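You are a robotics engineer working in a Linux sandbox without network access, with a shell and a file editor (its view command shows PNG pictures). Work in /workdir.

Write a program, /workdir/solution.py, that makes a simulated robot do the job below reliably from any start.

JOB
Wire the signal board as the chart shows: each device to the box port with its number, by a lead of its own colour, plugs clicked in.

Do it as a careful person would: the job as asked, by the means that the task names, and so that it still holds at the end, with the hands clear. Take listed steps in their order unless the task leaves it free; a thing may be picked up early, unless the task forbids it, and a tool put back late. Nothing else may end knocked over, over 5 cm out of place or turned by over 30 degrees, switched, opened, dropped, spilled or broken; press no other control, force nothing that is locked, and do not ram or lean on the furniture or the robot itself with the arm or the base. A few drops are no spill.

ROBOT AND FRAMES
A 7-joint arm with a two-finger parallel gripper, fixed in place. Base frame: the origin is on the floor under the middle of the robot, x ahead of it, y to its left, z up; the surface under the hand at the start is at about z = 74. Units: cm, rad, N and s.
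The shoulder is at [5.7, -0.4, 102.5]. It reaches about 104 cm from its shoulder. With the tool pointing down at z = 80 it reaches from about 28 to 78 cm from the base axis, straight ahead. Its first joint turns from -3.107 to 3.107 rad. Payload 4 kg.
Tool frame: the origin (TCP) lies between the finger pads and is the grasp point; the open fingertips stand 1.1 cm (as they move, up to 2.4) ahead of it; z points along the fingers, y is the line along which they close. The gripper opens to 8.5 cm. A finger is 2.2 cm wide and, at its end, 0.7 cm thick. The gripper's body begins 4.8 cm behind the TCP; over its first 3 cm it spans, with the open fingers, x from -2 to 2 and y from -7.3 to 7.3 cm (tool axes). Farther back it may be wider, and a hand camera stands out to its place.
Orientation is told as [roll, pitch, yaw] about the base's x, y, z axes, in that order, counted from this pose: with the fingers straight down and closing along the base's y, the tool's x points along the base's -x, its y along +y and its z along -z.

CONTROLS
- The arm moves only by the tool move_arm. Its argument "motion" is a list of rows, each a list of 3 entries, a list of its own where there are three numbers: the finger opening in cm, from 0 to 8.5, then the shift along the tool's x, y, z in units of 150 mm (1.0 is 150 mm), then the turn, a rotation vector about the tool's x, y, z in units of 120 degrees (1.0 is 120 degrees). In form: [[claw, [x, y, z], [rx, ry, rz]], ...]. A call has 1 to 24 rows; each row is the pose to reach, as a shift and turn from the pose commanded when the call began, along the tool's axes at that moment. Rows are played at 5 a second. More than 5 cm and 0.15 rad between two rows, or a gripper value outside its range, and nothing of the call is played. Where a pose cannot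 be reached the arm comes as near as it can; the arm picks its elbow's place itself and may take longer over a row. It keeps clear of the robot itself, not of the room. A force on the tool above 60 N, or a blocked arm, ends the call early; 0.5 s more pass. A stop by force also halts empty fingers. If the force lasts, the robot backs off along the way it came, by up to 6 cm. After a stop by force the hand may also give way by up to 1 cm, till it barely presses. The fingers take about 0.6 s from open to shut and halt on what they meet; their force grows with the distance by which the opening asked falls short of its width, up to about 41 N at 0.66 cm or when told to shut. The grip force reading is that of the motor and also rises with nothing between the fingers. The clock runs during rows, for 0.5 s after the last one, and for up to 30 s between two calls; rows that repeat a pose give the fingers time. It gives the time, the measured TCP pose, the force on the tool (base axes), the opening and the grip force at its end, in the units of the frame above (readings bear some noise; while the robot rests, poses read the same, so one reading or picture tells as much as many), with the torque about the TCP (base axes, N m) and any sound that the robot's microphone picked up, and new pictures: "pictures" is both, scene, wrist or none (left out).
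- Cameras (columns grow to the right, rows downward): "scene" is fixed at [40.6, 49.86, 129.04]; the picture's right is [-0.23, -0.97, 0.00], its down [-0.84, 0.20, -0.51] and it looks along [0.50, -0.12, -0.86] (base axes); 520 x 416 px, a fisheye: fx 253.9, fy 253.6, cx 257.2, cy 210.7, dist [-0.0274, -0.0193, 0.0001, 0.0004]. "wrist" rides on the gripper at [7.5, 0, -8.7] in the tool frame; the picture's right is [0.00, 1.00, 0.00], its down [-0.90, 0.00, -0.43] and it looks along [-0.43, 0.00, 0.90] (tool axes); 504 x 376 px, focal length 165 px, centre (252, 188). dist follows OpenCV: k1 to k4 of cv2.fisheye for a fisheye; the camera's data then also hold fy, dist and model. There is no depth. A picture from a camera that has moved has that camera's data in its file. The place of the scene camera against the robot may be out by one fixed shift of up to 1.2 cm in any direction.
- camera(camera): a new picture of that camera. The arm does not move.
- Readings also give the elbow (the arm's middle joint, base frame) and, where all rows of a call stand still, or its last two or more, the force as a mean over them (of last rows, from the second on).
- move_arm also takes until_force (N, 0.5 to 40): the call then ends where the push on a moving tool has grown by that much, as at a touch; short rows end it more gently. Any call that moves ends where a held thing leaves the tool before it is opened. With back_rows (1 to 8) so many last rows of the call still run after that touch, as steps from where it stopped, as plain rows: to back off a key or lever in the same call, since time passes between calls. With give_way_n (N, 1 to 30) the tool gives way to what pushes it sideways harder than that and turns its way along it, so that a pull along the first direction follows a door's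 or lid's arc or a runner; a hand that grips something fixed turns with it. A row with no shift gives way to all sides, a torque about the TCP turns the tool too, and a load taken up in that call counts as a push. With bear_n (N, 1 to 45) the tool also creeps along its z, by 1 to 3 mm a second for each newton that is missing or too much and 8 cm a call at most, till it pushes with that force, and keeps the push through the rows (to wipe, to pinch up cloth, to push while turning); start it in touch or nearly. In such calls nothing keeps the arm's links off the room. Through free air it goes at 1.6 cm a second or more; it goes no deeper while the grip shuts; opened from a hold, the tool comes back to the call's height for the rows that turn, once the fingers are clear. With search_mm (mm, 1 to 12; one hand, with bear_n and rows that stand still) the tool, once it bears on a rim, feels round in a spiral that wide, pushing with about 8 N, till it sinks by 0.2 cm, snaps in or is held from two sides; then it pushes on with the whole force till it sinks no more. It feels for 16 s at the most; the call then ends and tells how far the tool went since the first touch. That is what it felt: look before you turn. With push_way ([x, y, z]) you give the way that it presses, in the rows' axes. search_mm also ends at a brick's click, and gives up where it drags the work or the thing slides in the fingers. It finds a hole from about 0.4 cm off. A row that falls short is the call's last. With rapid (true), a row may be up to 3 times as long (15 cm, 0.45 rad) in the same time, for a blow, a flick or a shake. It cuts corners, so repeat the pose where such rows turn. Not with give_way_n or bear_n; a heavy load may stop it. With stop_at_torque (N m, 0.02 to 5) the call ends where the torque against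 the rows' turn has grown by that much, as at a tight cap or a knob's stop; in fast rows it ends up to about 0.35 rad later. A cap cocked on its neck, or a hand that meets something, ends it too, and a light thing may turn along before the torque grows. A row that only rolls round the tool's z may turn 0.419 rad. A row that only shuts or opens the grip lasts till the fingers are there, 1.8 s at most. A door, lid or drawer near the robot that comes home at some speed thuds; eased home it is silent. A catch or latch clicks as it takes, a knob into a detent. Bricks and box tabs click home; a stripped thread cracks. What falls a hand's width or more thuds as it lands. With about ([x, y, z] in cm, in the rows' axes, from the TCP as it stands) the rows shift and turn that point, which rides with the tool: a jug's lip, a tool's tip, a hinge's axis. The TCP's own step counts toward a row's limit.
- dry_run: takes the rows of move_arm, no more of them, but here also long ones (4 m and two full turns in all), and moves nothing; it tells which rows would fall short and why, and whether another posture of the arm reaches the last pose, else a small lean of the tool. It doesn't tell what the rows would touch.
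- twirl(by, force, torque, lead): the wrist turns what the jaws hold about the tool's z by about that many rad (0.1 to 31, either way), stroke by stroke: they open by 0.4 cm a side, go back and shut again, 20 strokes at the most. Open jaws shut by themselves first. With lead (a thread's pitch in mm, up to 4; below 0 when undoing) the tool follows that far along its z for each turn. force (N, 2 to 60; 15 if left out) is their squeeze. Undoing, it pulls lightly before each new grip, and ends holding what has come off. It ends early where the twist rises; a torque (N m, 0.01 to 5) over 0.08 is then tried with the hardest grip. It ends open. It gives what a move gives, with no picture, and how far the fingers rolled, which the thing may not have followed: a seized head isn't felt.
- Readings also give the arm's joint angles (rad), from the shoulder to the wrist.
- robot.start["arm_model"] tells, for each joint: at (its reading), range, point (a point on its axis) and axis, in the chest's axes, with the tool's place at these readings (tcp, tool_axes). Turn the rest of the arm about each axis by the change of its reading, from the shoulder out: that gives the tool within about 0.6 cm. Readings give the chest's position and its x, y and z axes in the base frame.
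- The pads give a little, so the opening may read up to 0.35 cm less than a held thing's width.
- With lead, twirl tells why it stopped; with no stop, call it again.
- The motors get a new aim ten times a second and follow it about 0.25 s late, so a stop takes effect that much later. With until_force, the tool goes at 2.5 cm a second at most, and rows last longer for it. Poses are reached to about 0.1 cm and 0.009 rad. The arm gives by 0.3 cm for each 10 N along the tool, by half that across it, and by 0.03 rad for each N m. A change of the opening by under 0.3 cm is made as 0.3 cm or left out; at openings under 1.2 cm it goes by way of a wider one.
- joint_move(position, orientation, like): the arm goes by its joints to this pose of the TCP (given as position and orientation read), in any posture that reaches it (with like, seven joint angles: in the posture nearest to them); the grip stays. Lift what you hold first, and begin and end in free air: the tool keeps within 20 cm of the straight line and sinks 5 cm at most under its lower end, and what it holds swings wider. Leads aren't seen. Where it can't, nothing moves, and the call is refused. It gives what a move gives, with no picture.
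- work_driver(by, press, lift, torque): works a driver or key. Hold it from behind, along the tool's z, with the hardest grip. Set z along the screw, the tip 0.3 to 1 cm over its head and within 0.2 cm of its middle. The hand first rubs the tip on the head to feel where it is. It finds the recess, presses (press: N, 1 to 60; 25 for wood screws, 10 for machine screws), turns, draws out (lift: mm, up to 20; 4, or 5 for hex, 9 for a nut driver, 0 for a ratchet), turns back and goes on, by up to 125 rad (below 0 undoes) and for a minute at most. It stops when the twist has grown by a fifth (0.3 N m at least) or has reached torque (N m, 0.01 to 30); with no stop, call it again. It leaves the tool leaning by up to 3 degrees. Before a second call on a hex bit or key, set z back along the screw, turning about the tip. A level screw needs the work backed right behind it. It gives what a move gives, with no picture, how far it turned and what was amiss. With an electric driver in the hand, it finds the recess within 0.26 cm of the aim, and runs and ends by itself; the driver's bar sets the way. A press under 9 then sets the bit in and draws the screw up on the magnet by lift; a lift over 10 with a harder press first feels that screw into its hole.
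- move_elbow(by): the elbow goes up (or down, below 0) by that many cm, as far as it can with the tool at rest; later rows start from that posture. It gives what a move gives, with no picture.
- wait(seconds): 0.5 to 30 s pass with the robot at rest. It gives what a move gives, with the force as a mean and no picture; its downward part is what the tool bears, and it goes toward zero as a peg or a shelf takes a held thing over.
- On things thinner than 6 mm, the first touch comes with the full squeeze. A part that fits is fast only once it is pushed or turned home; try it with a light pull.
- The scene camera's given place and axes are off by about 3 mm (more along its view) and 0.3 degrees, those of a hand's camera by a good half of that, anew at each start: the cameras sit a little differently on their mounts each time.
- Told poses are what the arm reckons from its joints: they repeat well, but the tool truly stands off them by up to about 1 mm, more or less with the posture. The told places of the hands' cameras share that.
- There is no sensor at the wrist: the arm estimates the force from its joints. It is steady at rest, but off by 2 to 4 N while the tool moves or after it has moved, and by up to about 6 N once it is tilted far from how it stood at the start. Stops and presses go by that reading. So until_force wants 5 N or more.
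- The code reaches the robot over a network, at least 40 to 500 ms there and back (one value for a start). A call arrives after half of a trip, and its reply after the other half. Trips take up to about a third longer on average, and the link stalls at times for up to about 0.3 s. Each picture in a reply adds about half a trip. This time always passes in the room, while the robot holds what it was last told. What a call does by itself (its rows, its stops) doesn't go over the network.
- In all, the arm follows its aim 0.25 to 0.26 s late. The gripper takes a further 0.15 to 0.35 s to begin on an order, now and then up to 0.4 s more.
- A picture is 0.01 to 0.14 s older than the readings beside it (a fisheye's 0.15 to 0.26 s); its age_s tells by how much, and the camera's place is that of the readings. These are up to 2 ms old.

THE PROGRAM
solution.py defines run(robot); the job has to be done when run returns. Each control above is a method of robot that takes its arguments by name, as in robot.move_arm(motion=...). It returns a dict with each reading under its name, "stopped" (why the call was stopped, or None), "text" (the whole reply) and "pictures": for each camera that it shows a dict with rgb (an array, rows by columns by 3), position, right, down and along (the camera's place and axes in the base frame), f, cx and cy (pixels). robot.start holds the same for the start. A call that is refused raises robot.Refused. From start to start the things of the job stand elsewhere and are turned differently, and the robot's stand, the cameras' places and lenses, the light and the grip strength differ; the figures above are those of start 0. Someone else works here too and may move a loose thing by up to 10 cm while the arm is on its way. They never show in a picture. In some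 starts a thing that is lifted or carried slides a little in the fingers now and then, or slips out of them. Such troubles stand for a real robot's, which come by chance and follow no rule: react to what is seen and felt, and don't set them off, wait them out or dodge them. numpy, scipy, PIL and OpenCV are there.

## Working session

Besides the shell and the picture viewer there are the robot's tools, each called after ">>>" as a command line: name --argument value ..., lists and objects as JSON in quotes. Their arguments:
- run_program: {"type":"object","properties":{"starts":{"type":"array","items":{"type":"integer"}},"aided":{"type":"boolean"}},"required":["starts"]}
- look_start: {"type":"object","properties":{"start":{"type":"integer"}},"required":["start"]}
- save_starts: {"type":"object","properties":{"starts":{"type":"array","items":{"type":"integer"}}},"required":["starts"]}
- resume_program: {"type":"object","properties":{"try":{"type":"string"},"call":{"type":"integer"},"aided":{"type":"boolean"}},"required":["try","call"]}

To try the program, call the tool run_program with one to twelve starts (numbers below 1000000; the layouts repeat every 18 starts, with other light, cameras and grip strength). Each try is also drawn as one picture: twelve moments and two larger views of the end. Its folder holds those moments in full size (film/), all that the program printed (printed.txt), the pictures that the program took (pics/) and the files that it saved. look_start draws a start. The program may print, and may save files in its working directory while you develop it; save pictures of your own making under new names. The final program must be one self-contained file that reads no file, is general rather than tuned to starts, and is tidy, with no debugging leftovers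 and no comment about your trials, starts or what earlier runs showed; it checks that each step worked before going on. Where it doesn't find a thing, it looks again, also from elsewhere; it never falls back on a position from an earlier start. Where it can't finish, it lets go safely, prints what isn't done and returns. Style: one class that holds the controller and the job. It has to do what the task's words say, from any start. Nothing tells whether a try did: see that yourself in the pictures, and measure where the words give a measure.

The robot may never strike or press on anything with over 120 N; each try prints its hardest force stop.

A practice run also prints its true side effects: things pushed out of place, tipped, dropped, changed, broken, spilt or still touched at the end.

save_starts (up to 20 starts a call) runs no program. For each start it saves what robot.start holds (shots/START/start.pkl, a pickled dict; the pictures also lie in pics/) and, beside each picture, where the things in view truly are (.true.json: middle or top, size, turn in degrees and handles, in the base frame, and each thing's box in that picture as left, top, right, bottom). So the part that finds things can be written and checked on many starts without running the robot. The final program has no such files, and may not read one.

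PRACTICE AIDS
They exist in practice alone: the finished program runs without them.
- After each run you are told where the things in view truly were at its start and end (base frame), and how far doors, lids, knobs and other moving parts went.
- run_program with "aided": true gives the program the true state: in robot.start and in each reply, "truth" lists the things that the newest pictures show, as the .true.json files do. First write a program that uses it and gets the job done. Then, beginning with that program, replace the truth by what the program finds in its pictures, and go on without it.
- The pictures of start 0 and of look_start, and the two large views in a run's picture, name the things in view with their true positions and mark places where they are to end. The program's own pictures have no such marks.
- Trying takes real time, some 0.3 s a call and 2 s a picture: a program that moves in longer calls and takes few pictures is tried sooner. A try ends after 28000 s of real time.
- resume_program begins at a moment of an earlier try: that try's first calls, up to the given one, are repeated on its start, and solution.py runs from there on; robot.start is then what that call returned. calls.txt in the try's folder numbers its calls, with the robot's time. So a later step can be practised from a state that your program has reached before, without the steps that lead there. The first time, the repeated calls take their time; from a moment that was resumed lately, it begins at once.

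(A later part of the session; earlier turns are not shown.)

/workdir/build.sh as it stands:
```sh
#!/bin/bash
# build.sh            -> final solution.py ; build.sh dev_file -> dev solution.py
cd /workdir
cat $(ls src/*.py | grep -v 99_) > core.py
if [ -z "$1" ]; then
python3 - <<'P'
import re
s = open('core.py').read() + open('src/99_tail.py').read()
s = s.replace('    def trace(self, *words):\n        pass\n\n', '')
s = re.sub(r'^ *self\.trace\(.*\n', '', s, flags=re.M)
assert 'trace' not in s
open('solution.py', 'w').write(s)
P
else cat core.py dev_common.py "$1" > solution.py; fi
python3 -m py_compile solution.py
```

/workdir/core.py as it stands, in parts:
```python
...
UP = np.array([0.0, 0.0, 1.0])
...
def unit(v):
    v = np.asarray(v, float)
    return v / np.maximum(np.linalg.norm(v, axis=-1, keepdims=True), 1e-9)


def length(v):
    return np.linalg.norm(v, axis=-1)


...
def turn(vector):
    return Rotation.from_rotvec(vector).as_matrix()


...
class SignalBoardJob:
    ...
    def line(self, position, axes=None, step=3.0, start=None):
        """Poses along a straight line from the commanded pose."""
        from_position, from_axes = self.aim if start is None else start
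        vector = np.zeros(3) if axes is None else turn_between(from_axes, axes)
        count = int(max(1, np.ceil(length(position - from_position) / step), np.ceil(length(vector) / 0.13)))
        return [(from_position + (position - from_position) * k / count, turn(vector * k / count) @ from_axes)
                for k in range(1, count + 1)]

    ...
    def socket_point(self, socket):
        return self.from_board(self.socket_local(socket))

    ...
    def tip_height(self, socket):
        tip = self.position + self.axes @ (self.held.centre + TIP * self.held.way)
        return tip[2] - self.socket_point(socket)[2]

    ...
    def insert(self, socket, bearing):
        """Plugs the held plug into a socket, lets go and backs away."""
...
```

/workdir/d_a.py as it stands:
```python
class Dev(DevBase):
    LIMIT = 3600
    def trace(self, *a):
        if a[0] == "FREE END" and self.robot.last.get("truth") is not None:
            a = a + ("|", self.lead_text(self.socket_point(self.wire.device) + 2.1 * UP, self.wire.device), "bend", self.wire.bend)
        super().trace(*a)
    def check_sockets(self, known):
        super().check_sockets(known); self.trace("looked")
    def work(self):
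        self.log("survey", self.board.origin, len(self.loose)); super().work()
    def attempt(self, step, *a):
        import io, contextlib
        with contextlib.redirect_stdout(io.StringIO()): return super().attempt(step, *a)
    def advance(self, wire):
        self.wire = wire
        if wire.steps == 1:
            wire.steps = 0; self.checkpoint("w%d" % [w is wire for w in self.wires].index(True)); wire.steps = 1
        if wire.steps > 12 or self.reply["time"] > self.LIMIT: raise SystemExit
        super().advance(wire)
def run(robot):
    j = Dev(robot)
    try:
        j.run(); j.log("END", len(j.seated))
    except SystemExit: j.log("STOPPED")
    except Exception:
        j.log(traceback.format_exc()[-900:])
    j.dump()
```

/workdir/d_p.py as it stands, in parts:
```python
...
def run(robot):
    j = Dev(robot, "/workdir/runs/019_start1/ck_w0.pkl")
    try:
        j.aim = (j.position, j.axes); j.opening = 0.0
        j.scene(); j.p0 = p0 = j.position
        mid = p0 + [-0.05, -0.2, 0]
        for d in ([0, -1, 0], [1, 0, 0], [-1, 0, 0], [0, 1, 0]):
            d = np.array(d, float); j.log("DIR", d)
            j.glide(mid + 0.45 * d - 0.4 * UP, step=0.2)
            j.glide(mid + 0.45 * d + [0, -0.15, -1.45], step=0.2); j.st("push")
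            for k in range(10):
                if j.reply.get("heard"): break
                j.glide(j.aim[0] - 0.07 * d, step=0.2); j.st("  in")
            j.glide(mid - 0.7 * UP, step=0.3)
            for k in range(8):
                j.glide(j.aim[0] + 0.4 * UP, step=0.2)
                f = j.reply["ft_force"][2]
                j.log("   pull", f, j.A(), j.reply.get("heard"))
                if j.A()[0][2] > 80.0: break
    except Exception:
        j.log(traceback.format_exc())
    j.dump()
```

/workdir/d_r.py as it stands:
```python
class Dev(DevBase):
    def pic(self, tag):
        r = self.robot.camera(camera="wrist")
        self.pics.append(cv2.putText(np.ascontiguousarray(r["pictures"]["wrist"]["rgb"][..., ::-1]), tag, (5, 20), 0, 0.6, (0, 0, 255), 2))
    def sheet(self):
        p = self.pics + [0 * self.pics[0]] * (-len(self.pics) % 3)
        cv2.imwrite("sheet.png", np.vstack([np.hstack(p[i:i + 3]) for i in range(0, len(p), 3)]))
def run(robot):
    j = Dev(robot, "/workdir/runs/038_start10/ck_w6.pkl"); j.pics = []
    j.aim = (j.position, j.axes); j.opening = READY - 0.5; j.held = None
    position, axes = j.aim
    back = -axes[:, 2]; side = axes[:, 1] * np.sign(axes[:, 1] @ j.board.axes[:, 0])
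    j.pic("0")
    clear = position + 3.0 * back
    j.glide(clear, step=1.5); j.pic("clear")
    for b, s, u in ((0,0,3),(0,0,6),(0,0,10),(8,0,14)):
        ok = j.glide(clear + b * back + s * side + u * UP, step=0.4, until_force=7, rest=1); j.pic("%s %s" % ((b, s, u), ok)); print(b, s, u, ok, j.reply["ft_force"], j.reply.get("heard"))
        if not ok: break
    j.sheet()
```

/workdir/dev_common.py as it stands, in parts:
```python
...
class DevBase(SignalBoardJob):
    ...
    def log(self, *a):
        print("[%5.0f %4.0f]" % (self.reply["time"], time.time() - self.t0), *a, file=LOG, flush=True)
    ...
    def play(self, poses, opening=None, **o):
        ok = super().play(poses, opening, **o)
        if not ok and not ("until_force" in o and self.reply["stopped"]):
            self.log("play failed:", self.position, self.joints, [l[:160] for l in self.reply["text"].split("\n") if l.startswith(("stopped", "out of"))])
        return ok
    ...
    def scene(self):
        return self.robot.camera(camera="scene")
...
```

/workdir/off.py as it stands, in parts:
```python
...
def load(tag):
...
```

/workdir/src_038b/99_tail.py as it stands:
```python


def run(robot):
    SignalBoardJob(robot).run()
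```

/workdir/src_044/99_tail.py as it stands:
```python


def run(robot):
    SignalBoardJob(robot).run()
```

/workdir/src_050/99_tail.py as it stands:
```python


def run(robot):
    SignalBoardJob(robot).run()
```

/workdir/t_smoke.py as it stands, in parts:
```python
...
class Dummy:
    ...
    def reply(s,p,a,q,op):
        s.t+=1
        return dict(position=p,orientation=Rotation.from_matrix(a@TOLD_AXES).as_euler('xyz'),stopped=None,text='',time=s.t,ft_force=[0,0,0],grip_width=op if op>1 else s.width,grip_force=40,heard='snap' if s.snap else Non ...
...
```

```bash
cd /workdir; sed -n '/CHECKPOINT w7/,$p' runs/060_start61/log.txt | cut -c1-260 | grep -v "measured" | tail -n +90 | head -60; ls runs/060_start61 runs/060_start61/film; cat shots.py
```

```text
[ 2773 2797] PECKS ('device', 1) 0.02 [-0.02, -0.0, -0.31] [0.25 0.  ] 6 #147
[ 2796 2836] PUSH False -0.47/6 -0.67/16 -0.79/18 -0.79/19 -0.79/19 -0.80/20 -0.81/19 -0.82/22 -0.82/24 -0.84/25 [0.23 0.16] [0.15 0.1 ] #147
[ 2862 2941] PECKS ('device', 1) -0.14 [-0.06, -0.02, 0.28, -0.06, 0.29, 0.22, -0.13, -0.19, -0.17, -0.17, -0.19, -0.19, -0.24] [0.38 0.21] 11 #147
[ 2886 2984] PUSH False -0.47/6 -0.77/12 -0.85/18 -0.89/18 -0.89/19 -0.93/19 -0.93/20 -0.96/22 -0.96/23 -0.98/25 [0.22 0.16] [0.09 0.14] #147
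[ 2916 3041] PECKS ('device', 1) -0.4 [0.0, -0.03, 0.03, -0.23] [-0.12 -0.21] 6 #147
[ 2940 3087] PUSH False -0.41/8 -0.56/16 -0.61/19 -0.65/19 -0.65/19 -0.69/18 -0.69/20 -0.78/21 -0.77/24 -0.79/25 [0.25 0.2 ] [0.19 0.18] #147
[ 2959 3124] PECKS ('device', 1) -0.42 [-0.24] [0. 0.] 6 #147
[ 2982 3168] PUSH False -0.44/7 -0.62/15 -0.66/18 -0.69/19 -0.68/19 -0.67/21 -0.68/23 -0.68/23 -0.68/25 -0.68/26 [0.19 0.16] [0.18 0.16] #147
[ 2984 3171] TROUBLE the plug did not click in #147
[ 2988 3176] across #147
[ 3005 3200] set down [ 3.1 27.  -3.2] -40.0 0.0 4.4 #147
[ 3005 3200] insertion ('device', 1) -175.0 5.38 #147
[ 3033 3215] closing #152
[ 3035 3216] grip 1.57 29.5 [-0.36  0.    1.82] [0.69 0.   0.72] 1.07 [-44.32  49.5    0.4 ] #152
[ 3036 3218] insertion ('device', 1) -175.0 4.84 #152
[ 3046 3226] HANGS 0.38 [ 4.25 -4.  ] [-10.7  20.6   2.5] #153
[ 3046 3226] hanging #153
[ 3078 3254] PECKS ('device', 1) 0.03 [-0.01, 0.02, -0.46] [0.25 0.  ] 6 #153
[ 3101 3272] PUSH False -0.46/7 -0.63/14 -0.65/18 -0.68/19 -0.68/19 -0.74/20 -0.73/20 -0.75/23 -0.76/23 -0.80/26 [0.25 0.01] [ 0.18 -0.02] #153
[ 3122 3292] PECKS ('device', 1) -0.08 [-0.04, -0.03, -0.45] [0.25 0.  ] 11 #153
[ 3146 3310] PUSH False -0.51/8 -0.68/18 -0.68/18 -0.70/19 -0.71/20 -0.72/20 -0.72/21 -0.70/20 -0.70/25 -0.73/26 [0.31 0.02] [0.21 0.  ] #153
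[ 3165 3329] PECKS ('device', 1) -0.16 [-0.28] [0. 0.] 6 #153
[ 3189 3348] PUSH False -0.47/7 -0.62/14 -0.67/20 -0.68/20 -0.67/20 -0.67/21 -0.67/23 -0.69/23 -0.69/23 -0.71/27 [0.32 0.01] [0.27 0.02] #153
[ 3208 3366] PECKS ('device', 1) -0.2 [-0.31] [0. 0.] 6 #153
[ 3232 3385] PUSH False -0.45/6 -0.65/15 -0.68/19 -0.66/21 -0.66/21 -0.67/22 -0.67/22 -0.69/23 -0.70/22 -0.86/24 [0.35 0.03] [ 0.27 -0.01] #153
[ 3234 3387] TROUBLE the plug did not click in #153
[ 3237 3390] across #153
[ 3256 3407] set down [-5.9 30.  -3.2] 80.0 0.0 3.65 #153
[ 3256 3408] insertion ('device', 1) 145.0 6.75 #153
[ 3288 3423] closing #158
[ 3290 3424] grip 1.57 29.8 [-0.5   0.04  1.91] [ 0.69 -0.01  0.72] 1.98 [81.62 53.51 -0.11] #158
[ 3291 3425] insertion ('device', 1) 145.0 6.7 #158
[ 3301 3435] HANGS 0.5 [-3.75  4.  ] [-10.7   4.6   2.5] #159
[ 3305 3437] hanging #159
[ 3329 3460] PECKS ('device', 1) 0.03 [-0.03, 0.0, -0.23] [0.25 0.  ] 6 #159
[ 3352 3491] PUSH False -0.48/6 -0.69/16 -0.72/21 -0.73/20 -0.73/20 -0.78/20 -0.78/22 -0.82/22 -0.81/25 -0.84/26 [ 0.23 -0.18] [ 0.17 -0.15] #159
[ 3365 3506] PECKS ('device', 1) -0.04 [-0.6] [0. 0.] 11 #159
[ 3388 3540] PUSH False -0.63/10 -0.71/18 -0.71/20 -0.72/20 -0.72/20 -0.76/21 -0.76/21 -0.80/20 -0.80/26 -0.84/25 [ 0.26 -0.19] [ 0.2  -0.16] #159
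[ 3436 3606] pecks -0.13 [0.4, 0.03, -0.17, -0.04, 0.0, 0.03, 0.02, 0.0, 0.03] 6 #159
[ 3524 3718] pecks -0.16 [0.38, 0.4, 0.07, 0.0, 0.02, -0.01, -0.09, -0.02, 0.1, -0.0, 0.03, 0.05, 0.08, 0.02, 0.04, -0.0, -0.01, 0.08, 0.12, -0.02, 0.12] 6 #159
[ 3524 3718] TROUBLE the plug did not click in #159
[ 3527 3723] across #159
[ 3544 3737] set down [-5.9 30.  -3.2] 80.0 0.0 3.27 #159
[ 3544 3737] insertion ('device', 1) -175.0 8.38 #159
[ 3576 3754] closing #164
[ 3578 3755] grip 1.57 30.1 [-0.5   0.    1.94] [ 0.69 -0.    0.72] 1.17 [80.31 46.01 -0.11] #164
[ 3580 3757] insertion ('device', 1) -175.0 7.77 #164
[ 3594 3769] HANGS 0.82 [ 4. -4.] [-10.7  20.6   2.5] #165
[ 3598 3772] hanging #165
[ 3629 3801] PECKS ('device', 1) 0.06 [0.18, -0.04, -0.44] [0.25 0.  ] 6 #165
[ 3652 3820] PUSH False -0.56/6 -0.76/14 -0.81/19 -0.87/19 -0.87/18 -0.89/19 -0.89/20 -0.88/21 -0.89/24 -0.99/24 [0.28 0.03] [ 0.11 -0.01] #165
[ 3664 3832] PECKS ('device', 1) -0.14 [-0.57] [0. 0.] 11 #165
[ 3688 3850] PUSH False -0.60/10 -0.73/15 -0.75/19 -0.81/19 -0.81/19 -0.85/19 -0.84/18 -0.87/22 -0.87/25 -0.89/25 [0.27 0.02] [ 0.14 -0.02] #165
[ 3708 3869] PECKS ('device', 1) -0.22 [-0.51] [0. 0.] 6 #165
[ 3731 3888] PUSH False -0.53/7 -0.69/15 -0.73/16 -0.82/21 -0.82/20 -0.84/21 -0.84/21 -0.85/22 -0.84/23 -0.87/25 [0.28 0.  ] [ 0.14 -0.01] #165
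[ 3769 3924] PECKS ('device', 1) -0.33 [0.11, -0.0, -0.01, -0.02, 0.02, -0.29] [ 0.12 -0.21] 6 #165
[ 3792 3944] PUSH False -0.44/6 -0.61/15 -0.65/18 -0.75/18 -0.75/20 -0.77/18 -0.76/20 -0.80/23 -0.80/22 -0.84/25 [0.29 0.09] [0.21 0.09] #165
[ 3794 3945] TROUBLE the plug did not click in #165
[ 3797 3949] across #165
[ 3816 3966] set down [-5.9 30.  -3.2] 80.0 0.0 3.69 #165
runs/060_start61:
calls.txt
ck_w0.pkl
ck_w1.pkl
ck_w2.pkl
ck_w3.pkl
ck_w4.pkl
ck_w5.pkl
ck_w6.pkl
ck_w7.pkl
ck_w8.pkl
dump.pkl
film
film.png
log.txt
pics
printed.txt
solution.py

runs/060_start61/film:
00_0s.png
01_89s.png
02_189s.png
03_379s.png
04_725s.png
05_998s.png
06_1231s.png
07_1694s.png
08_2321s.png
09_2857s.png
10_3335s.png
11_3817s.png
from off import *
# shots.py run scale cols ids...
j,shots,D=load(sys.argv[1]); ims=[]
for k in sys.argv[4:]:
    im=bright(shots[int(k)])[:300].copy(); cv2.putText(im,k,(5,20),0,0.6,(255,0,255),2); ims.append(im)
save('s',ims,int(sys.argv[3]),float(sys.argv[2]))
```

```bash
cd /workdir; grep -h "PUSH False" runs/060_*/log.txt runs/050_*/log.txt -B1 -H | cut -c6-230 | grep -v "^$" | grep -v start61 | head -80
```

```text
060_start41/log.txt-[ 1679 1735] PECKS ('port', 7) 0.03 [-0.06, -0.32] [-0.25  0.  ] 6 #127
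060_start41/log.txt:[ 1700 1764] PUSH False -0.37/6 -0.62/12 -0.78/17 -0.76/20 -0.77/20 -0.75/21 -0.75/21 -0.75/22 -0.75/24 -0.75/27 [0.01 0.15] [0.01 0.19] #127
060_start41/log.txt-[ 1711 1779] PECKS ('port', 7) 0.0 [-0.47] [0. 0.] 11 #127
060_start41/log.txt:[ 1732 1809] PUSH False -0.52/8 -0.64/15 -0.76/19 -0.74/20 -0.74/21 -0.72/21 -0.72/21 -0.75/21 -0.81/23 -0.84/26 [0.03 0.22] [0.03 0.19] #127
060_start41/log.txt-[ 1749 1834] PECKS ('port', 7) -0.1 [-0.32] [0. 0.] 6 #127
060_start41/log.txt:[ 1770 1863] PUSH False -0.42/6 -0.56/14 -0.64/18 -0.67/19 -0.68/19 -0.69/21 -0.69/20 -0.76/20 -0.76/23 -0.76/27 [-0.02  0.19] [0.03 0.25] #127
060_start41/log.txt-[ 1788 1892] PECKS ('port', 7) -0.08 [-0.48] [0. 0.] 11 #127
060_start41/log.txt:[ 1809 1919] PUSH False -0.53/9 -0.63/15 -0.69/19 -0.72/17 -0.72/19 -0.74/19 -0.74/21 -0.78/21 -0.79/23 -0.81/26 [0.02 0.2 ] [0.03 0.24] #127
060_start41/log.txt-[ 1826 1940] PECKS ('port', 7) -0.13 [-0.32] [0. 0.] 6 #127
060_start41/log.txt:[ 1847 1960] PUSH False -0.44/5 -0.56/13 -0.66/18 -0.70/19 -0.70/19 -0.81/19 -0.81/20 -0.80/23 -0.80/24 -0.80/26 [0.01 0.2 ] [0.03 0.25] #127
060_start41/log.txt-[ 1900 2016] PECKS ('port', 7) -0.02 [-0.02, -0.3] [-0.25  0.  ] 6 #129
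060_start41/log.txt:[ 1921 2038] PUSH False -0.28/7 -0.58/12 -0.66/18 -0.71/18 -0.71/18 -0.72/21 -0.72/21 -0.71/21 -0.70/24 -0.70/25 [-0.01  0.12] [0.   0.11] #129
060_start41/log.txt-[ 1932 2054] PECKS ('port', 7) -0.04 [-0.58] [0. 0.] 11 #129
060_start41/log.txt:[ 1952 2075] PUSH False -0.63/12 -0.66/15 -0.71/19 -0.73/20 -0.73/21 -0.74/21 -0.74/21 -0.73/23 -0.73/23 -0.76/27 [0.01 0.14] [0.03 0.16] #129
060_start41/log.txt-[ 1969 2099] PECKS ('port', 7) -0.05 [-0.32] [0. 0.] 6 #129
060_start41/log.txt:[ 1989 2127] PUSH False -0.36/7 -0.63/13 -0.73/17 -0.75/20 -0.75/20 -0.76/21 -0.76/21 -0.76/22 -0.77/24 -0.76/26 [0.03 0.09] [0.06 0.17] #129
060_start41/log.txt-[ 2008 2151] PECKS ('port', 7) -0.08 [-0.57] [0. 0.] 11 #129
060_start41/log.txt:[ 2029 2178] PUSH False -0.54/9 -0.66/16 -0.69/19 -0.72/20 -0.72/20 -0.73/20 -0.73/21 -0.73/23 -0.73/23 -0.76/25 [0.   0.11] [0.01 0.13] #129
060_start41/log.txt-[ 2046 2203] PECKS ('port', 7) -0.11 [-0.33] [0. 0.] 6 #129
060_start41/log.txt:[ 2066 2231] PUSH False -0.34/7 -0.61/14 -0.66/18 -0.68/18 -0.69/20 -0.71/20 -0.71/21 -0.75/21 -0.75/24 -0.76/26 [-0.    0.12] [0.   0.17] #129
060_start41/log.txt-[ 2337 2433] PECKS ('port', 8) 0.35 [0.08, -0.31] [-0.25  0.  ] 6 #145
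060_start41/log.txt:[ 2357 2451] PUSH False -0.35/8 -0.34/17 -0.34/19 -0.34/21 -0.34/21 -0.34/21 -0.33/21 -0.34/22 -0.34/23 -0.34/27 [0.15 0.23] [0.02 0.24] #145
060_start42/log.txt-[ 1587 1525] PECKS ('port', 7) -0.01 [-0.34] [0. 0.] 6 #93
060_start42/log.txt:[ 1610 1543] PUSH False -0.50/6 -0.68/14 -0.74/17 -0.74/21 -0.74/21 -0.76/22 -0.76/23 -0.81/20 -0.80/25 -0.86/26 [0.02 0.09] [0.02 0.12] #93
060_start42/log.txt-[ 1790 1744] PECKS ('port', 7) -0.09 [-0.62] [0. 0.] 11 #93
060_start42/log.txt:[ 1813 1765] PUSH False -0.61/9 -0.69/15 -0.76/17 -0.75/20 -0.75/20 -0.76/23 -0.76/23 -0.77/23 -0.77/24 -0.80/26 [0.02 0.14] [0.01 0.18] #93
060_start42/log.txt-[ 1840 1798] PECKS ('port', 7) -0.14 [-0.02, -0.5] [-0.25  0.  ] 6 #93
060_start42/log.txt:[ 1864 1822] PUSH False -0.45/4 -0.66/12 -0.72/18 -0.73/21 -0.73/21 -0.77/21 -0.77/20 -1.17/17 -1.17/22 -1.23/27 [0.01 0.34] [-0.01  0.1 ] #93
060_start42/log.txt-[ 1927 1890] PECKS ('port', 7) -0.13 [-0.45] [0. 0.] 6 #95
060_start42/log.txt:[ 1949 1925] PUSH False -0.52/6 -0.67/15 -0.69/19 -0.71/21 -0.71/21 -0.73/20 -0.73/22 -0.78/22 -0.77/24 -0.86/25 [0.08 0.05] [-0.01 -0.  ] #95
060_start42/log.txt-[ 1961 1943] PECKS ('port', 7) 0.18 [-0.9] [0. 0.] 11 #95
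060_start42/log.txt:[ 1983 1975] PUSH False -0.96/9 -1.09/16 -1.11/19 -1.13/20 -1.13/21 -1.16/20 -1.16/20 -1.18/22 -1.19/23 -1.20/27 [ 0.02 -0.02] [0. 0.] #95
060_start42/log.txt-[ 2002 2002] PECKS ('port', 7) 0.13 [-0.7] [0. 0.] 6 #95
060_start42/log.txt:[ 2025 2034] PUSH False -0.91/9 -1.02/15 -1.07/18 -1.09/18 -1.10/19 -1.11/19 -1.12/21 -1.17/19 -1.18/25 -1.20/26 [0.05 0.03] [0. 0.] #95
060_start42/log.txt-[ 2046 2065] PECKS ('port', 7) 0.08 [-0.92] [0. 0.] 11 #95
060_start42/log.txt:[ 2068 2098] PUSH False -0.94/9 -1.07/15 -1.11/19 -1.14/20 -1.13/21 -1.16/20 -1.16/20 -1.17/22 -1.16/25 -1.17/26 [ 0.01 -0.04] [0. 0.] #95
060_start42/log.txt-[ 2088 2125] PECKS ('port', 7) 0.04 [-0.69] [0. 0.] 6 #95
060_start42/log.txt:[ 2110 2156] PUSH False -0.91/6 -1.07/16 -1.09/19 -1.11/19 -1.11/21 -1.14/21 -1.14/21 -1.17/22 -1.17/23 -1.19/26 [0.05 0.04] [0. 0.] #95
060_start42/log.txt-[ 2430 2393] PECKS ('port', 7) 0.07 [-0.18, -0.42] [-0.25  0.  ] 6 #121
060_start42/log.txt:[ 2454 2414] PUSH False -0.61/6 -0.78/14 -0.89/17 -0.92/18 -0.92/19 -0.93/19 -0.93/20 -0.94/22 -0.95/23 -1.36/20 [-0.02  0.11] [-0.02  0.21] #121
060_start44/log.txt-[  342  331] PECKS ('port', 1) -0.03 [-0.24] [0. 0.] 6 #23
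060_start44/log.txt:[  364  368] PUSH False -0.32/6 -0.56/13 -0.65/19 -0.68/18 -0.69/19 -0.71/19 -0.71/19 -0.73/21 -0.73/25 -0.74/27 [-0.01  0.11] [-0.03  0.15] #23
060_start44/log.txt-[  376  390] PECKS ('port', 1) -0.02 [-0.59] [0. 0.] 11 #23
060_start44/log.txt:[  398  430] PUSH False -0.59/12 -0.68/15 -0.71/21 -0.74/20 -0.73/20 -0.75/21 -0.76/20 -0.76/23 -0.76/24 -0.76/25 [0.01 0.06] [0. 0.] #23
060_start44/log.txt-[  464  548] PECKS ('port', 1) -0.03 [-0.59] [0. 0.] 11 #23
060_start44/log.txt:[  486  587] PUSH False -0.59/9 -0.67/17 -0.67/19 -0.70/19 -0.69/20 -0.71/21 -0.71/22 -0.70/22 -0.70/24 -0.71/26 [0.01 0.15] [-0.01  0.17] #23
060_start44/log.txt-[  510  632] PECKS ('port', 1) -0.02 [-0.01, -0.49] [-0.25  0.  ] 6 #23
060_start44/log.txt:[  533  674] PUSH False -0.53/9 -0.68/17 -0.69/17 -0.73/22 -0.72/23 -0.74/21 -0.74/22 -0.75/22 -0.74/24 -0.76/27 [0.02 0.03] [0.02 0.06] #23
060_start44/log.txt-[  673  855] grip 1.56 37.6 [-0.4  -0.07  1.84] [ 0.63 -0.01  0.77] 0.0 [-125.23  -39.42   -0.52] #27
060_start44/log.txt:[  682  875] PUSH False -1.00/10 -1.07/18 -1.07/20 -1.09/19 -1.09/19 [0.   0.03] [-0.01 -0.02] #27
060_start44/log.txt-[  713  917] grip 1.51 38.4 [-0.32 -0.04  1.87] [ 0.64 -0.01  0.77] 0.0 [-125.11  -39.82   -0.4 ] #27
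060_start44/log.txt:[  722  933] PUSH False -1.04/11 -1.04/17 -1.07/19 -1.09/18 -1.09/19 [0.   0.04] [-0.04 -0.04] #27
060_start44/log.txt-[  754  972] grip 1.56 37.6 [-0.38 -0.02  1.83] [ 0.64 -0.01  0.77] 0.0 [-125.    -39.71   -0.52] #27
060_start44/log.txt:[  764  989] PUSH False -1.04/10 -1.02/18 -1.02/19 -1.03/17 -1.03/19 [0.02 0.01] [-0.03 -0.02] #27
060_start44/log.txt-[  794 1025] grip 1.56 38.5 [-0.36  0.04  1.83] [ 0.64 -0.01  0.77] 0.0 [-125.28  -39.88   -0.69] #27
060_start44/log.txt:[  804 1045] PUSH False -1.03/9 -1.03/17 -1.03/19 -1.05/21 -1.05/21 [0.02 0.01] [-0.04 -0.04] #27
060_start44/log.txt-[  834 1083] grip 1.56 37.9 [-0.32  0.03  1.88] [ 0.64 -0.01  0.77] 0.0 [-125.28  -39.99   -0.69] #27
060_start44/log.txt:[  844 1098] PUSH False -1.02/9 -1.04/16 -1.03/19 -1.08/21 -1.08/21 [0.01 0.05] [-0.04 -0.03] #27
060_start44/log.txt-[  875 1138] grip 1.56 38.8 [-0.38 -0.05  1.87] [ 0.64 -0.01  0.77] 0.0 [-125.11  -39.88   -0.46] #27
060_start44/log.txt:[  885 1154] PUSH False -1.04/8 -1.05/18 -1.04/20 -1.06/22 -1.05/21 [0.03 0.06] [-0.01 -0.  ] #27
060_start44/log.txt-[  916 1188] grip 1.56 41.1 [-0.28  0.05  1.9 ] [ 0.64 -0.01  0.77] 0.0 [-125.51  -39.59   -0.4 ] #27
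060_start44/log.txt:[  925 1204] PUSH False -1.03/9 -1.05/16 -1.05/19 -1.06/19 -1.06/18 [0.06 0.06] [-0.04 -0.06] #27
060_start44/log.txt-[  956 1243] grip 1.56 38.0 [-0.4  -0.02  1.81] [ 0.64 -0.01  0.77] 0.0 [-125.51  -39.48   -0.8 ] #27
060_start44/log.txt:[  966 1261] PUSH False -1.01/10 -1.02/15 -1.04/20 -1.04/20 -1.09/21 [0.   0.05] [-0.02 -0.03] #27
060_start44/log.txt-[ 1080 1378] grip 1.56 40.7 [-0.28  0.    2.05] [0.64 0.   0.76] 0.0 [-125.11  -40.11    0.  ] #31
060_start44/log.txt:[ 1089 1402] PUSH False -1.01/10 -1.02/17 -1.02/19 -1.01/19 -1.01/19 [0.05 0.01] [0.01 0.03] #31
060_start44/log.txt-[ 1147 1492] grip 1.51 41.3 [-0.39 -0.07  1.92] [ 0.65 -0.    0.76] 0.0 [-125.11  -40.22   -0.17] #34
060_start44/log.txt:[ 1156 1507] PUSH False -1.05/10 -1.06/18 -1.06/20 -1.07/17 -1.07/18 [0.02 0.  ] [0.02 0.02] #34
060_start44/log.txt-[ 1316 1653] PECKS ('device', 3) 0.1 [-0.57] [0. 0.] 6 #41
060_start44/log.txt:[ 1338 1682] PUSH False -0.57/9 -0.69/17 -0.70/19 -0.73/20 -0.73/20 -0.76/20 -0.76/22 -0.78/18 -0.79/26 -0.85/27 [ 0.11 -0.06] [ 0.05 -0.  ] #41
060_start45/log.txt-[ 1181 1234] play failed: [59.72 -7.48 80.39] [-1.05  1.48 -1.05  1.2   0.04  1.18  1.89] ['stopped in row 6: the held thing left the tool; the commanded pose is now the measured one']
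060_start45/log.txt:[ 1181 1234] PUSH False -0.39/9 -0.52/14 -0.53/19 -1.95/-2 [-0.27 -0.12] [ 0.01 -0.08] #73
060_start58/log.txt-[  308  328] PECKS ('port', 1) -0.05 [-0.05, -0.22] [-0.25  0.  ] 6 #22
060_start58/log.txt:[  328  373] PUSH False -0.48/6 -0.68/16 -0.69/20 -0.75/20 -0.75/19 -0.82/21 -0.82/21 -0.91/19 -0.99/24 -1.11/27 [0.04 0.18] [0.01 0.14] #22
050_start30/log.txt-[  189  168] grip 1.51 34.7 [-0.37 -0.02  1.86] [0.64 0.01 0.76] 0 [-89.82 -40.11   0.57] #14
050_start30/log.txt:[  197  174] PUSH False -1.01/9 -1.08/17 -1.08/20 -1.08/22 -1.08/21 [ 0.   -0.01] [ 0.02 -0.02] #14
050_start30/log.txt-[  220  190] grip 1.57 34.7 [-0.41 -0.03  1.84] [ 0.65 -0.    0.76] 0 [ 89.99 -40.28  -0.11] #14
050_start30/log.txt:[  228  197] PUSH False -1.10/8 -1.11/19 -1.12/21 -1.13/21 -1.13/22 [-0.01 -0.  ] [ 0.   -0.01] #14
050_start34/log.txt-[  196  168] PECKS ('port', 0) -0.22 [-0.57] [0. 0.] 11 #14
050_start34/log.txt:[  215  194] PUSH False -0.57/10 -0.64/16 -0.75/18 -0.90/15 -0.96/19 -1.20/17 -1.21/20 -1.36/19 -1.40/23 -1.52/24 [-0.02 -0.15] [-0.02 -0.1 ] #14
```

View /workdir/runs/060_start61/film/08_2321s.png

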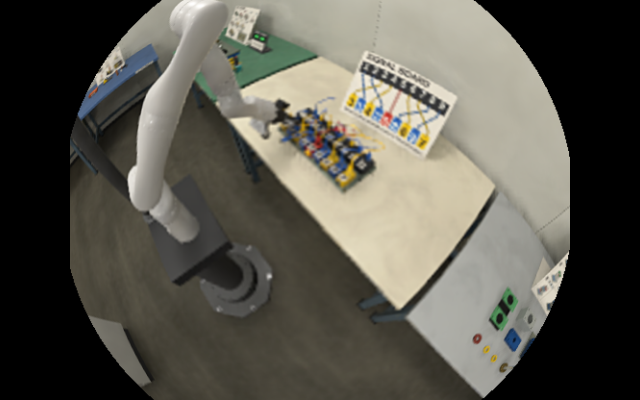

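View /workdir/runs/060_start61/film/10_3335s.png

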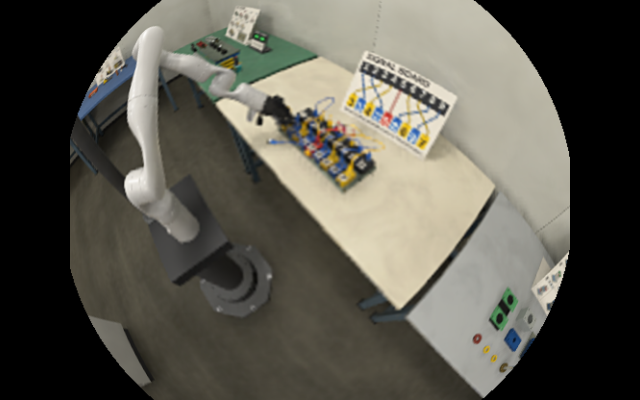

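```bash
cd /workdir; sed -n '/CHECKPOINT w1/,/CHECKPOINT w2/p' runs/060_start44/log.txt | cut -c1-240 | head -40; grep -n "" runs/060_start44/calls.txt | sed -n '128,165p' | cut -c1-200; cat mkr.py mkw.sh
```

```text
[  192  183] CHECKPOINT w1 call 81
[  192  184] insertion ('device', 3) 140.0 1.31 #14
[  197  188] chosen blue [ 1.27 31.54 -3.2 ] -100.0 False -1.0 #15
[  204  194] measured [ 1.38 31.52  0.8 ] [-99.63  -0.  ] 0.95 #17
[  212  199] closing #17
[  214  200] grip 1.56 40.7 [-0.02  0.02  1.85] [-1.  0. -0.] 4.0 [80.19  0.11 -0.11] #17
[  227  215] set down [-5.9 27.  -3.2] -60.0 0.0 3.6 #17
[  227  216] insertion ('device', 3) 140.0 1.31 #17
[  238  225] measured [-5.71 26.74  0.8 ] [-78.35  -0.  ] 0.95 #20
[  251  232] closing #20
[  253  233] grip 1.56 40.8 [-0.54  0.03  1.91] [ 0.65 -0.    0.76] -0.37 [-78.41  49.73   0.  ] #20
[  254  235] insertion ('device', 3) 140.0 1.36 #20
[  269  251] HANGS 0.89 [0.5 0.5] [-10.7   8.2   2.5] #21
[  269  251] hanging #21
[  287  272] PECKS ('device', 3) 0.01 [-0.45] [0. 0.] 6 #21
[  291  276] PUSH True -0.53/10 -0.69/17 -1.08/11 [0.03 0.  ] [0.01 0.02] #21
[  312  290] measured [-9.78  5.75  1.92] [132.09 -20.86] 0.93 #23
[  312  291] FREE END [-10.7   8.2] (array([-9.78,  5.75,  1.92]), array([132.09, -20.86]), True) | unseen bend -1.0 #23
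[  320  295] closing #23
[  322  297] grip 1.51 41.0 [-0.03  0.06  2.02] [-0.91  0.    0.4 ] 0.18 [-47.99  -2.98   0.23] #23
[  324  299] insertion ('port', 1) -90.0 0.18 #23
[  342  331] PECKS ('port', 1) -0.03 [-0.24] [0. 0.] 6 #23
[  364  368] PUSH False -0.32/6 -0.56/13 -0.65/19 -0.68/18 -0.69/19 -0.71/19 -0.71/19 -0.73/21 -0.73/25 -0.74/27 [-0.01  0.11] [-0.03  0.15] #23
[  376  390] PECKS ('port', 1) -0.02 [-0.59] [0. 0.] 11 #23
[  398  430] PUSH False -0.59/12 -0.68/15 -0.71/21 -0.74/20 -0.73/20 -0.75/21 -0.76/20 -0.76/23 -0.76/24 -0.76/25 [0.01 0.06] [0. 0.] #23
[  445  511] pecks -0.03 [0.02, -0.08, -0.01, 0.0, 0.01, -0.02, -0.01, -0.0, 0.01] 6 #23
[  464  548] PECKS ('port', 1) -0.03 [-0.59] [0. 0.] 11 #23
[  486  587] PUSH False -0.59/9 -0.67/17 -0.67/19 -0.70/19 -0.69/20 -0.71/21 -0.71/22 -0.70/22 -0.70/24 -0.71/26 [0.01 0.15] [-0.01  0.17] #23
[  510  632] PECKS ('port', 1) -0.02 [-0.01, -0.49] [-0.25  0.  ] 6 #23
[  533  674] PUSH False -0.53/9 -0.68/17 -0.69/17 -0.73/22 -0.72/23 -0.74/21 -0.74/22 -0.75/22 -0.74/24 -0.76/27 [0.02 0.03] [0.02 0.06] #23
[  534  678] TROUBLE the plug did not click in #23
[  550  700] set down [-11.05  11.91  -2.52] -143.93 0.0 4.24 #23
[  556  707] measured [-7.   12.98  1.26] [-149.79  -21.48] 0.93 #25
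[  556  708] FREE END [-11.05  11.91] (array([-7.  , 12.98,  1.26]), array([-149.79,  -21.48]), False) | B( -7.1   8.7  1.3 h-150 p-18) via (6 8 6)(-1 10 4) bend -1.0 #25
[  560  709] elbow [ 0.98  0.48  0.64  1.99 -0.4   0.85 -0.1 ] -> [ 0.87  0.45  0.48  1.98 -0.31  0.82 -0.2 ] [ 0.02 -0.02  0.02] 4.2s
[  569  716] closing #25
[  570  718] grip 1.56 40.4 [-1.21 -0.07  1.29] [ 0.91 -0.    0.42] 7.55 [-149.81    3.67    0.  ] #25
[  575  728] elbow [ 0.88  0.84  0.88  1.79 -0.75  0.95 -2.28] -> [ 0.54  0.7   0.31  1.78 -0.27  0.77 -2.71] [ 0.   -0.06 -0.02] 3.0s
[  584  743] set down [-11.29  10.2   -2.52] -136.43 0.0 6.69 #25
[  593  753] measured [-6.63 10.88  1.69] [-117.09  -31.06] 0.89 #27
128:128 303.5 s move_arm
129:129 309.5 s move_arm
130:130 309.8 s camera
131:131 312.0 s move_arm
132:132 312.4 s camera
133:133 316.4 s move_arm
134:134 318.1 s move_arm
135:135 320.0 s move_arm
136:136 322.1 s move_arm
137:137 323.7 s move_arm
138:138 328.3 s move_arm
139:139 333.5 s move_arm
140:140 335.3 s move_arm
141:141 338.2 s move_arm
142:142 339.7 s move_arm
143:143 342.1 s move_arm
144:144 343.7 s move_arm
145:145 345.4 s move_arm
146:146 346.9 s move_arm
147:147 350.3 s move_arm
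148:148 351.7 s move_arm
149:149 355.0 s move_arm
150:150 356.3 s move_arm
151:151 359.5 s move_arm
152:152 360.8 s move_arm
153:153 364.1 s move_arm
154:154 365.8 s move_arm
155:155 367.5 s move_arm
156:156 370.6 s move_arm
157:157 372.0 s move_arm
158:158 376.0 s move_arm
159:159 377.3 s move_arm
160:160 378.7 s move_arm
161:161 380.3 s move_arm
162:162 383.6 s move_arm
163:163 384.9 s move_arm
164:164 388.3 s move_arm
165:165 389.7 s move_arm
# mkr.py run wire [limit]: dev build that resumes from a checkpoint
import sys,subprocess,pickle,glob
d=glob.glob('/workdir/runs/'+sys.argv[1])[0]; ck='%s/ck_w%s.pkl'%(d,sys.argv[2])
s=open('d_a.py').read()
s=s.replace('j = Dev(robot)','Dev.survey = lambda s: None; j = Dev(robot, "%s")'%ck)
if len(sys.argv)>3: s=s.replace('LIMIT = 3600','LIMIT = %s'%sys.argv[3])
open('d_r.py','w').write(s); subprocess.run(['./build.sh','d_r.py'])
import core
print('call',pickle.load(open(ck,'rb'))['n'])
sed "s/RUN/$1/; s/WIRE/$2/g" ${3:-d_w.py} > d_r.py; ./build.sh d_r.py; grep "CHECKPOINT w$2" runs/$1/log.txt
```

```bash
cd /workdir; python3 - <<'P'
import pickle,sys
sys.path.insert(0,'.')
from off import *
j,shots,D=load('060_start44')
for s in shots[20:24]:
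    T=[t for t in s.truth if 'plug' in t['name']]
    print(s.time,len(T)); 
print(T[0]); print([t for t in s.truth if 'lead' in t['name']][0]); print(set(t['name'] for t in s.truth))
P
cat off.py
```

```text
238.2 10
268.9 10
309.5 10
312.0 10
{'name': 'yellow plug', 'centre': [72.3, 21.5, 74.8], 'size': [1.6, 1.6, 5.3], 'yaw': 18.0, 'tilt': 90, 'foot_top_z': [74.0, 75.6]}
{'name': 'yellow lead', 'centre': [71.2, 29.1, 74.3], 'corners': [[76.3, 22.8, 74.7], [76.5, 23.3, 74.7], [68.1, 34.8, 74.2], [66.2, 33.6, 74.2]], 'top_z': 74.7}
{'yellow lead', 'blue lead', 'blue plug', 'yellow plug', 'red lead', 'red plug'}
# offline helpers
import pickle,glob,sys,numpy as np,cv2,time
from core import *
np.set_printoptions(precision=2,suppress=True,linewidth=200)
class FakeRobot:
    class Refused(Exception): pass
def load(tag):
    d=sorted(glob.glob('runs/*'+tag))[-1]
    st=int(d.split('start')[-1])
    D=pickle.load(open(d+'/dump.pkl','rb'))
    r=FakeRobot(); r.start=pickle.load(open('shots/%d/start.pkl'%(st%18),'rb'))
    j=SignalBoardJob(r); j.mount=D['mount']; j.board=D['board']; j.chart=D['chart']
    for k in ('table','white','edge'):
        if k in D: setattr(j,k,D[k])
    shots=[]
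    for s in D['shots']:
        s.rgb=s.rgb.astype(np.float32); s.tints={}
        if not hasattr(s,'free'):
            rows,columns=np.indices(s.rgb.shape[:2])
            s.free=(rows<s.centre[1]+4.5+0.6*np.maximum(np.abs(columns-s.centre[0])-50,0)).astype(np.float32)
        shots.append(s)
    return j,shots,D
def save(name,ims,cols=1,scale=1):
    ims=[np.clip(i,0,255).astype(np.uint8) for i in ims]
    ims=[np.dstack([i]*3) if i.ndim==2 else i for i in ims]
    H=max(i.shape[0] for i in ims);W=max(i.shape[1] for i in ims)
    ims=[cv2.copyMakeBorder(i,0,H-i.shape[0]+2,0,W-i.shape[1]+2,cv2.BORDER_CONSTANT) for i in ims]
    while len(ims)%cols: ims.append(ims[0]*0)
    im=np.vstack([np.hstack(ims[i:i+cols]) for i in range(0,len(ims),cols)])
    if scale!=1: im=cv2.resize(im,None,fx=scale,fy=scale,interpolation=cv2.INTER_CUBIC if scale>1 else cv2.INTER_AREA)
    cv2.imwrite('v/'+name+'.png',im[...,::-1])
def draw_plug(j,s,im,p,col=(255,0,255),k=1):
    f=axes_from(p.way,np.cross(p.way,p.centre-j.eye(s)[0])); c=np.array([level(a) for a in np.arange(16)*np.pi/8])@f.T
    for part in (BARREL,PIN):
        r=(j.project(s,np.concatenate([p.centre+a*p.way+b*c for a,b in part]))+.5)*k-.5
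        cv2.polylines(im,[(cv2.convexHull(r.astype(np.float32))*16).astype(np.int32)],True,col,1,cv2.LINE_AA,4)
def bright(s): return np.clip(s.rgb*210/np.percentile(s.rgb,90),0,255).astype(np.uint8).copy()
def from_ck(tag,w):
    d=sorted(glob.glob('runs/*'+tag))[-1]
    j=SignalBoardJob.__new__(SignalBoardJob); j.__dict__.update(pickle.load(open(d+'/ck_w%d.pkl'%w,'rb'))); j.trace=lambda *a:print(*a); return j
def put(j,q):
    j.joints=np.array(q,float); t,a,_,_=j.forward(j.joints[None]); j.position,j.axes=t[0],a[0]; j.aim=(t[0],a[0])
def why(j,chain,count=28):
    st=j.spread(chain,count)[0]; ax=attitude(st[:,3:]); q=j.joints[None].copy(); out=[]
    for k in range(count):
        a,m=j.approach_joints(q,st[k:k+1,:3],ax[k:k+1],3)
        P,R=j.hand_at(st[k,:3],ax[k],READY); gap=(np.minimum(j.fixture_gap(P),P[:,2]-j.table-0.5)-R).min()
        print(k,st[k,:3],np.degrees(st[k,3:]),a[0],"miss %.3f jump %.2f gap %.1f arm %.1f"%(m[0],np.abs(a-q).max(),gap,j.arm_gap(a)[0])); q=a
```

```bash
cd /workdir; cat > d_j.py <<'P'
CK, SOCK, CENTRE, WAY, COLOUR = "/workdir/runs/060_start44/ck_w1.pkl", ("port", 1), [-0.03, 0, 2.02], [-0.91, 0, 0.4], "blue"
class Dev(DevBase):
    def true_plug(self):
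        r = self.scene(); c = self.position + self.axes @ self.held.centre
        P = [t for t in r["truth"] if "plug" in t["name"] and length(np.array(t["centre"]) - c) < 2]
        return " ".join("%s yaw%.0f tilt%s" % (np.array(t["centre"]) - self.socket_point(SOCK), t["yaw"], t.get("tilt")) for t in P)
    def st(self, tag):
        self.log(tag, "tip %.2f" % self.tip_height(SOCK), np.array(self.reply["ft_force"]), np.array(self.reply["wrist_torque"]), self.clicked, self.true_plug())
    def press(self, force):
        position, axes = self.aim
        sink = np.clip(0.07 * (force + self.idle - self.reply["ft_force"][2]), 0.05, 0.7)
        self.play(self.line(position - sink * UP, axes, 0.25) + [(position - sink * UP, axes)])
    def twist(self, a):
        position, axes = self.aim; pivot = position + axes @ self.held.centre
        T = [turn(a * s * UP) for s in (0.5, 1, 0.5, 0, -0.5, -1, -0.5, 0, 0)]
        self.play([(pivot + t @ (position - pivot), t @ axes) for t in T])
def run(robot):
    j = Dev(robot, CK)
    try:
        j.held = Record(colour=COLOUR, centre=np.array(CENTRE), way=unit(WAY), width=1.6)
        j.opening = 0.0; j.aim = (j.position, j.axes); j.idle = 0.0; j.clicked = False
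        j.st("start")
        for f in (9, 17, 19): j.press(f); j.st("press %d" % f)
        for a in (0.1, 0.2, 0.25):
            if j.clicked: break
            j.twist(a); j.st("twist %.2f" % a); j.press(19); j.st("press")
    except Exception:
        j.log(traceback.format_exc()[-900:])
P
./build.sh d_j.py
```

```text
(no output)
```

>>> resume_program --try "060_start44" --call 143 --aided true

```text
start 44: the program ran to its end; ended at 365 s after 19 calls; force stops 0; side effects: sb blue3 lead b is still touched; sb blue1 lead is still touched; picture: runs/061_start44/film.png
truly, at the start (base frame, cm): yellow lead middle [71.2, 29.1, 74.3]; yellow plug middle [72.3, 21.5, 74.8], turned 18.0 degrees; yellow plug middle [75.5, 20.4, 74.8], turned 150.0 degrees; blue lead middle [46.9, 37.1, 74.3]; blue plug middle [48.4, 27.1, 74.8], turned 64.0 degrees; blue plug middle [51.6, 28.2, 74.8], turned 170.0 degrees; yellow lead middle [74.2, 41.0, 74.3]; yellow plug middle [72.2, 31.1, 74.8], turned 15.0 degrees; yellow plug middle [75.6, 31.0, 74.8], turned 153.0 degrees; blue lead middle [60.8, 42.6, 74.3]; blue plug middle [57.5, 33.1, 74.8], turned 37.0 degrees; blue plug middle [60.8, 32.5, 74.8], turned 142.0 degrees; red lead middle [43.3, -2.8, 74.3]; red plug middle [43.7, 7.3, 74.8], turned -151.0 degrees; red plug middle [47.0, 6.6, 74.8], turned -50.0 degrees; blue lead middle [67.9, -33.2, 74.3]
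truly, at the end (base frame, cm): yellow lead middle [71.2, 29.1, 74.3]; yellow plug middle [72.3, 21.5, 74.8], turned 18.0 degrees; yellow plug middle [75.5, 20.4, 74.8], turned 150.0 degrees; blue lead middle [63.7, 15.9, 81.8]; blue plug middle [56.2, 14.6, 79.6], turned 88.0 degrees; blue plug middle [65.3, 18.8, 79.6], turned -34.0 degrees; yellow lead middle [74.2, 41.0, 74.3]; yellow plug middle [72.2, 31.1, 74.8], turned 15.0 degrees; yellow plug middle [75.6, 31.0, 74.8], turned 153.0 degrees; blue lead middle [61.5, 12.7, 82.2]; blue plug middle [56.2, 6.2, 79.6], turned 142.0 degrees; blue plug middle [65.3, 14.6, 79.9], turned -48.0 degrees; red lead middle [43.3, -2.9, 74.3]; red plug middle [43.6, 7.3, 74.8], turned -178.0 degrees; red plug middle [47.0, 6.5, 74.8], turned -36.0 degrees; blue lead middle [67.9, -33.2, 74.3]
```

```bash
cd /workdir; cat runs/061_start44/log.txt
```

```text
[  342    1] start tip -0.26 [0.9 1.8 2. ] [0.   0.02 0.3 ] False [-0.    0.04  2.38] yaw-48 tilt0
[  344    4] press 9 tip -0.46 [-1.5  3.3  5.3] [0.14 0.04 0.13] False [-0.    0.04  2.18] yaw-48 tilt0
[  346    8] press 17 tip -0.63 [-4.8  2.1 12.1] [0.38 0.08 0.09] False [-0.    0.04  1.98] yaw-48 tilt1
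[  349   11] press 19 tip -0.69 [-6.6  1.1 18. ] [0.46 0.15 0.12] False [-0.    0.04  1.98] yaw-48 tilt1
[  352   16] twist 0.10 tip -0.74 [-6.9  1.1 18. ] [ 0.64  0.13 -0.01] False [-0.    0.04  1.88] yaw-48 tilt1
[  354   19] press tip -0.74 [-7.1  0.8 17.9] [ 0.67  0.11 -0.04] False [-0.    0.04  1.88] yaw-48 tilt1
[  357   24] twist 0.20 tip -0.74 [-6.7  1.4 18.4] [0.53 0.21 0.13] False [-0.    0.04  1.88] yaw-48 tilt1
[  359   27] press tip -0.74 [-7.4  1.2 19.9] [0.56 0.18 0.1 ] False [-0.    0.04  1.88] yaw-48 tilt1
[  362   32] twist 0.25 tip -0.76 [-7.6 -0.6 20. ] [0.66 0.23 0.04] False [-0.    0.04  1.88] yaw-48 tilt1
[  364   35] press tip -0.77 [-7.2 -0.3 19.9] [0.61 0.25 0.09] False [-0.    0.04  1.88] yaw-48 tilt1
```

```bash
cd /workdir; python3 - <<'P'
s=open('d_j.py').read()
s=s.replace('''        for a in (0.1, 0.2, 0.25):
            if j.clicked: break
            j.twist(a); j.st("twist %.2f" % a); j.press(19); j.st("press")
''','''        for k in range(8):
            if j.clicked: break
            F = np.array(j.reply["ft_force"]) * [1, 1, 0]
            j.aim, p = j.aim, j.aim[0] + 0.012 * F - np.clip(0.05 * (19 - j.reply["ft_force"][2]), 0, 0.3) * UP
            j.play([(p, j.aim[1])] * 3); j.st("yield")
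''')
open('d_j.py','w').write(s)
P
./build.sh d_j.py
```

```text
(no output)
```

>>> resume_program --try "060_start44" --call 143 --aided true

```text
start 44: the program ran to its end; ended at 366 s after 23 calls; force stops 0; side effects: sb blue3 lead b is still touched; sb blue1 lead is still touched; picture: runs/062_start44/film.png
truly, at the start (base frame, cm): yellow lead middle [71.2, 29.1, 74.3]; yellow plug middle [72.3, 21.5, 74.8], turned 18.0 degrees; yellow plug middle [75.5, 20.4, 74.8], turned 150.0 degrees; blue lead middle [46.9, 37.1, 74.3]; blue plug middle [48.4, 27.1, 74.8], turned 64.0 degrees; blue plug middle [51.6, 28.2, 74.8], turned 170.0 degrees; yellow lead middle [74.2, 41.0, 74.3]; yellow plug middle [72.2, 31.1, 74.8], turned 15.0 degrees; yellow plug middle [75.6, 31.0, 74.8], turned 153.0 degrees; blue lead middle [60.8, 42.6, 74.3]; blue plug middle [57.5, 33.1, 74.8], turned 37.0 degrees; blue plug middle [60.8, 32.5, 74.8], turned 142.0 degrees; red lead middle [43.3, -2.8, 74.3]; red plug middle [43.7, 7.3, 74.8], turned -151.0 degrees; red plug middle [47.0, 6.6, 74.8], turned -50.0 degrees; blue lead middle [67.9, -33.2, 74.3]
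truly, at the end (base frame, cm): yellow lead middle [71.2, 29.1, 74.3]; yellow plug middle [72.3, 21.5, 74.8], turned 18.0 degrees; yellow plug middle [75.5, 20.4, 74.8], turned 150.0 degrees; blue lead middle [63.7, 15.9, 81.8]; blue plug middle [56.2, 14.6, 79.6], turned 88.0 degrees; blue plug middle [65.3, 18.8, 79.6], turned -34.0 degrees; yellow lead middle [74.2, 41.0, 74.3]; yellow plug middle [72.2, 31.1, 74.8], turned 15.0 degrees; yellow plug middle [75.6, 31.0, 74.8], turned 153.0 degrees; blue lead middle [61.6, 12.7, 82.2]; blue plug middle [56.2, 6.2, 79.6], turned 141.0 degrees; blue plug middle [65.3, 14.6, 80.0], turned -48.0 degrees; red lead middle [43.3, -2.9, 74.3]; red plug middle [43.6, 7.3, 74.8], turned -178.0 degrees; red plug middle [47.0, 6.5, 74.8], turned -36.0 degrees; blue lead middle [67.9, -33.2, 74.3]
```

```bash
cd /workdir; cat runs/062_start44/log.txt
```

```text
[  342    2] start tip -0.26 [0.9 1.8 2. ] [0.   0.02 0.3 ] False [-0.    0.04  2.38] yaw-48 tilt0
[  344    5] press 9 tip -0.46 [-1.4  3.2  5.4] [0.12 0.05 0.15] False [-0.    0.04  2.18] yaw-48 tilt0
[  346    9] press 17 tip -0.62 [-5.4  2.7 13.3] [0.23 0.05 0.05] False [-0.    0.04  1.98] yaw-48 tilt1
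[  349   12] press 19 tip -0.69 [-6.8  2.2 18.5] [0.3  0.11 0.09] False [-0.    0.04  1.98] yaw-48 tilt1
[  351   16] yield tip -0.70 [-3.3  2.  18.6] [0.31 0.09 0.23] False [-0.    0.04  1.98] yaw-48 tilt1
[  353   19] yield tip -0.70 [-3.3  2.2 18.6] [0.29 0.1  0.25] False [-0.    0.04  1.98] yaw-48 tilt1
[  355   23] yield tip -0.70 [-3.4  2.  18.6] [0.3  0.1  0.24] False [-0.    0.04  1.98] yaw-48 tilt1
[  357   26] yield tip -0.70 [-1.7  1.8 18. ] [ 0.39 -0.03  0.1 ] False [-0.    0.04  1.98] yaw-48 tilt1
[  359   29] yield tip -0.71 [-1.7  0.7 19.5] [ 0.39 -0.04  0.09] False [-0.    0.04  1.98] yaw-48 tilt1
[  361   33] yield tip -0.71 [-1.6  0.7 19.7] [ 0.36 -0.03  0.11] False [-0.    0.04  1.98] yaw-48 tilt1
[  363   36] yield tip -0.71 [-1.8  0.8 19.4] [ 0.39 -0.03  0.08] False [-0.    0.04  1.98] yaw-48 tilt1
[  365   39] yield tip -0.71 [-1.7  0.7 19.5] [ 0.37 -0.03  0.1 ] False [-0.    0.04  1.98] yaw-48 tilt1
```

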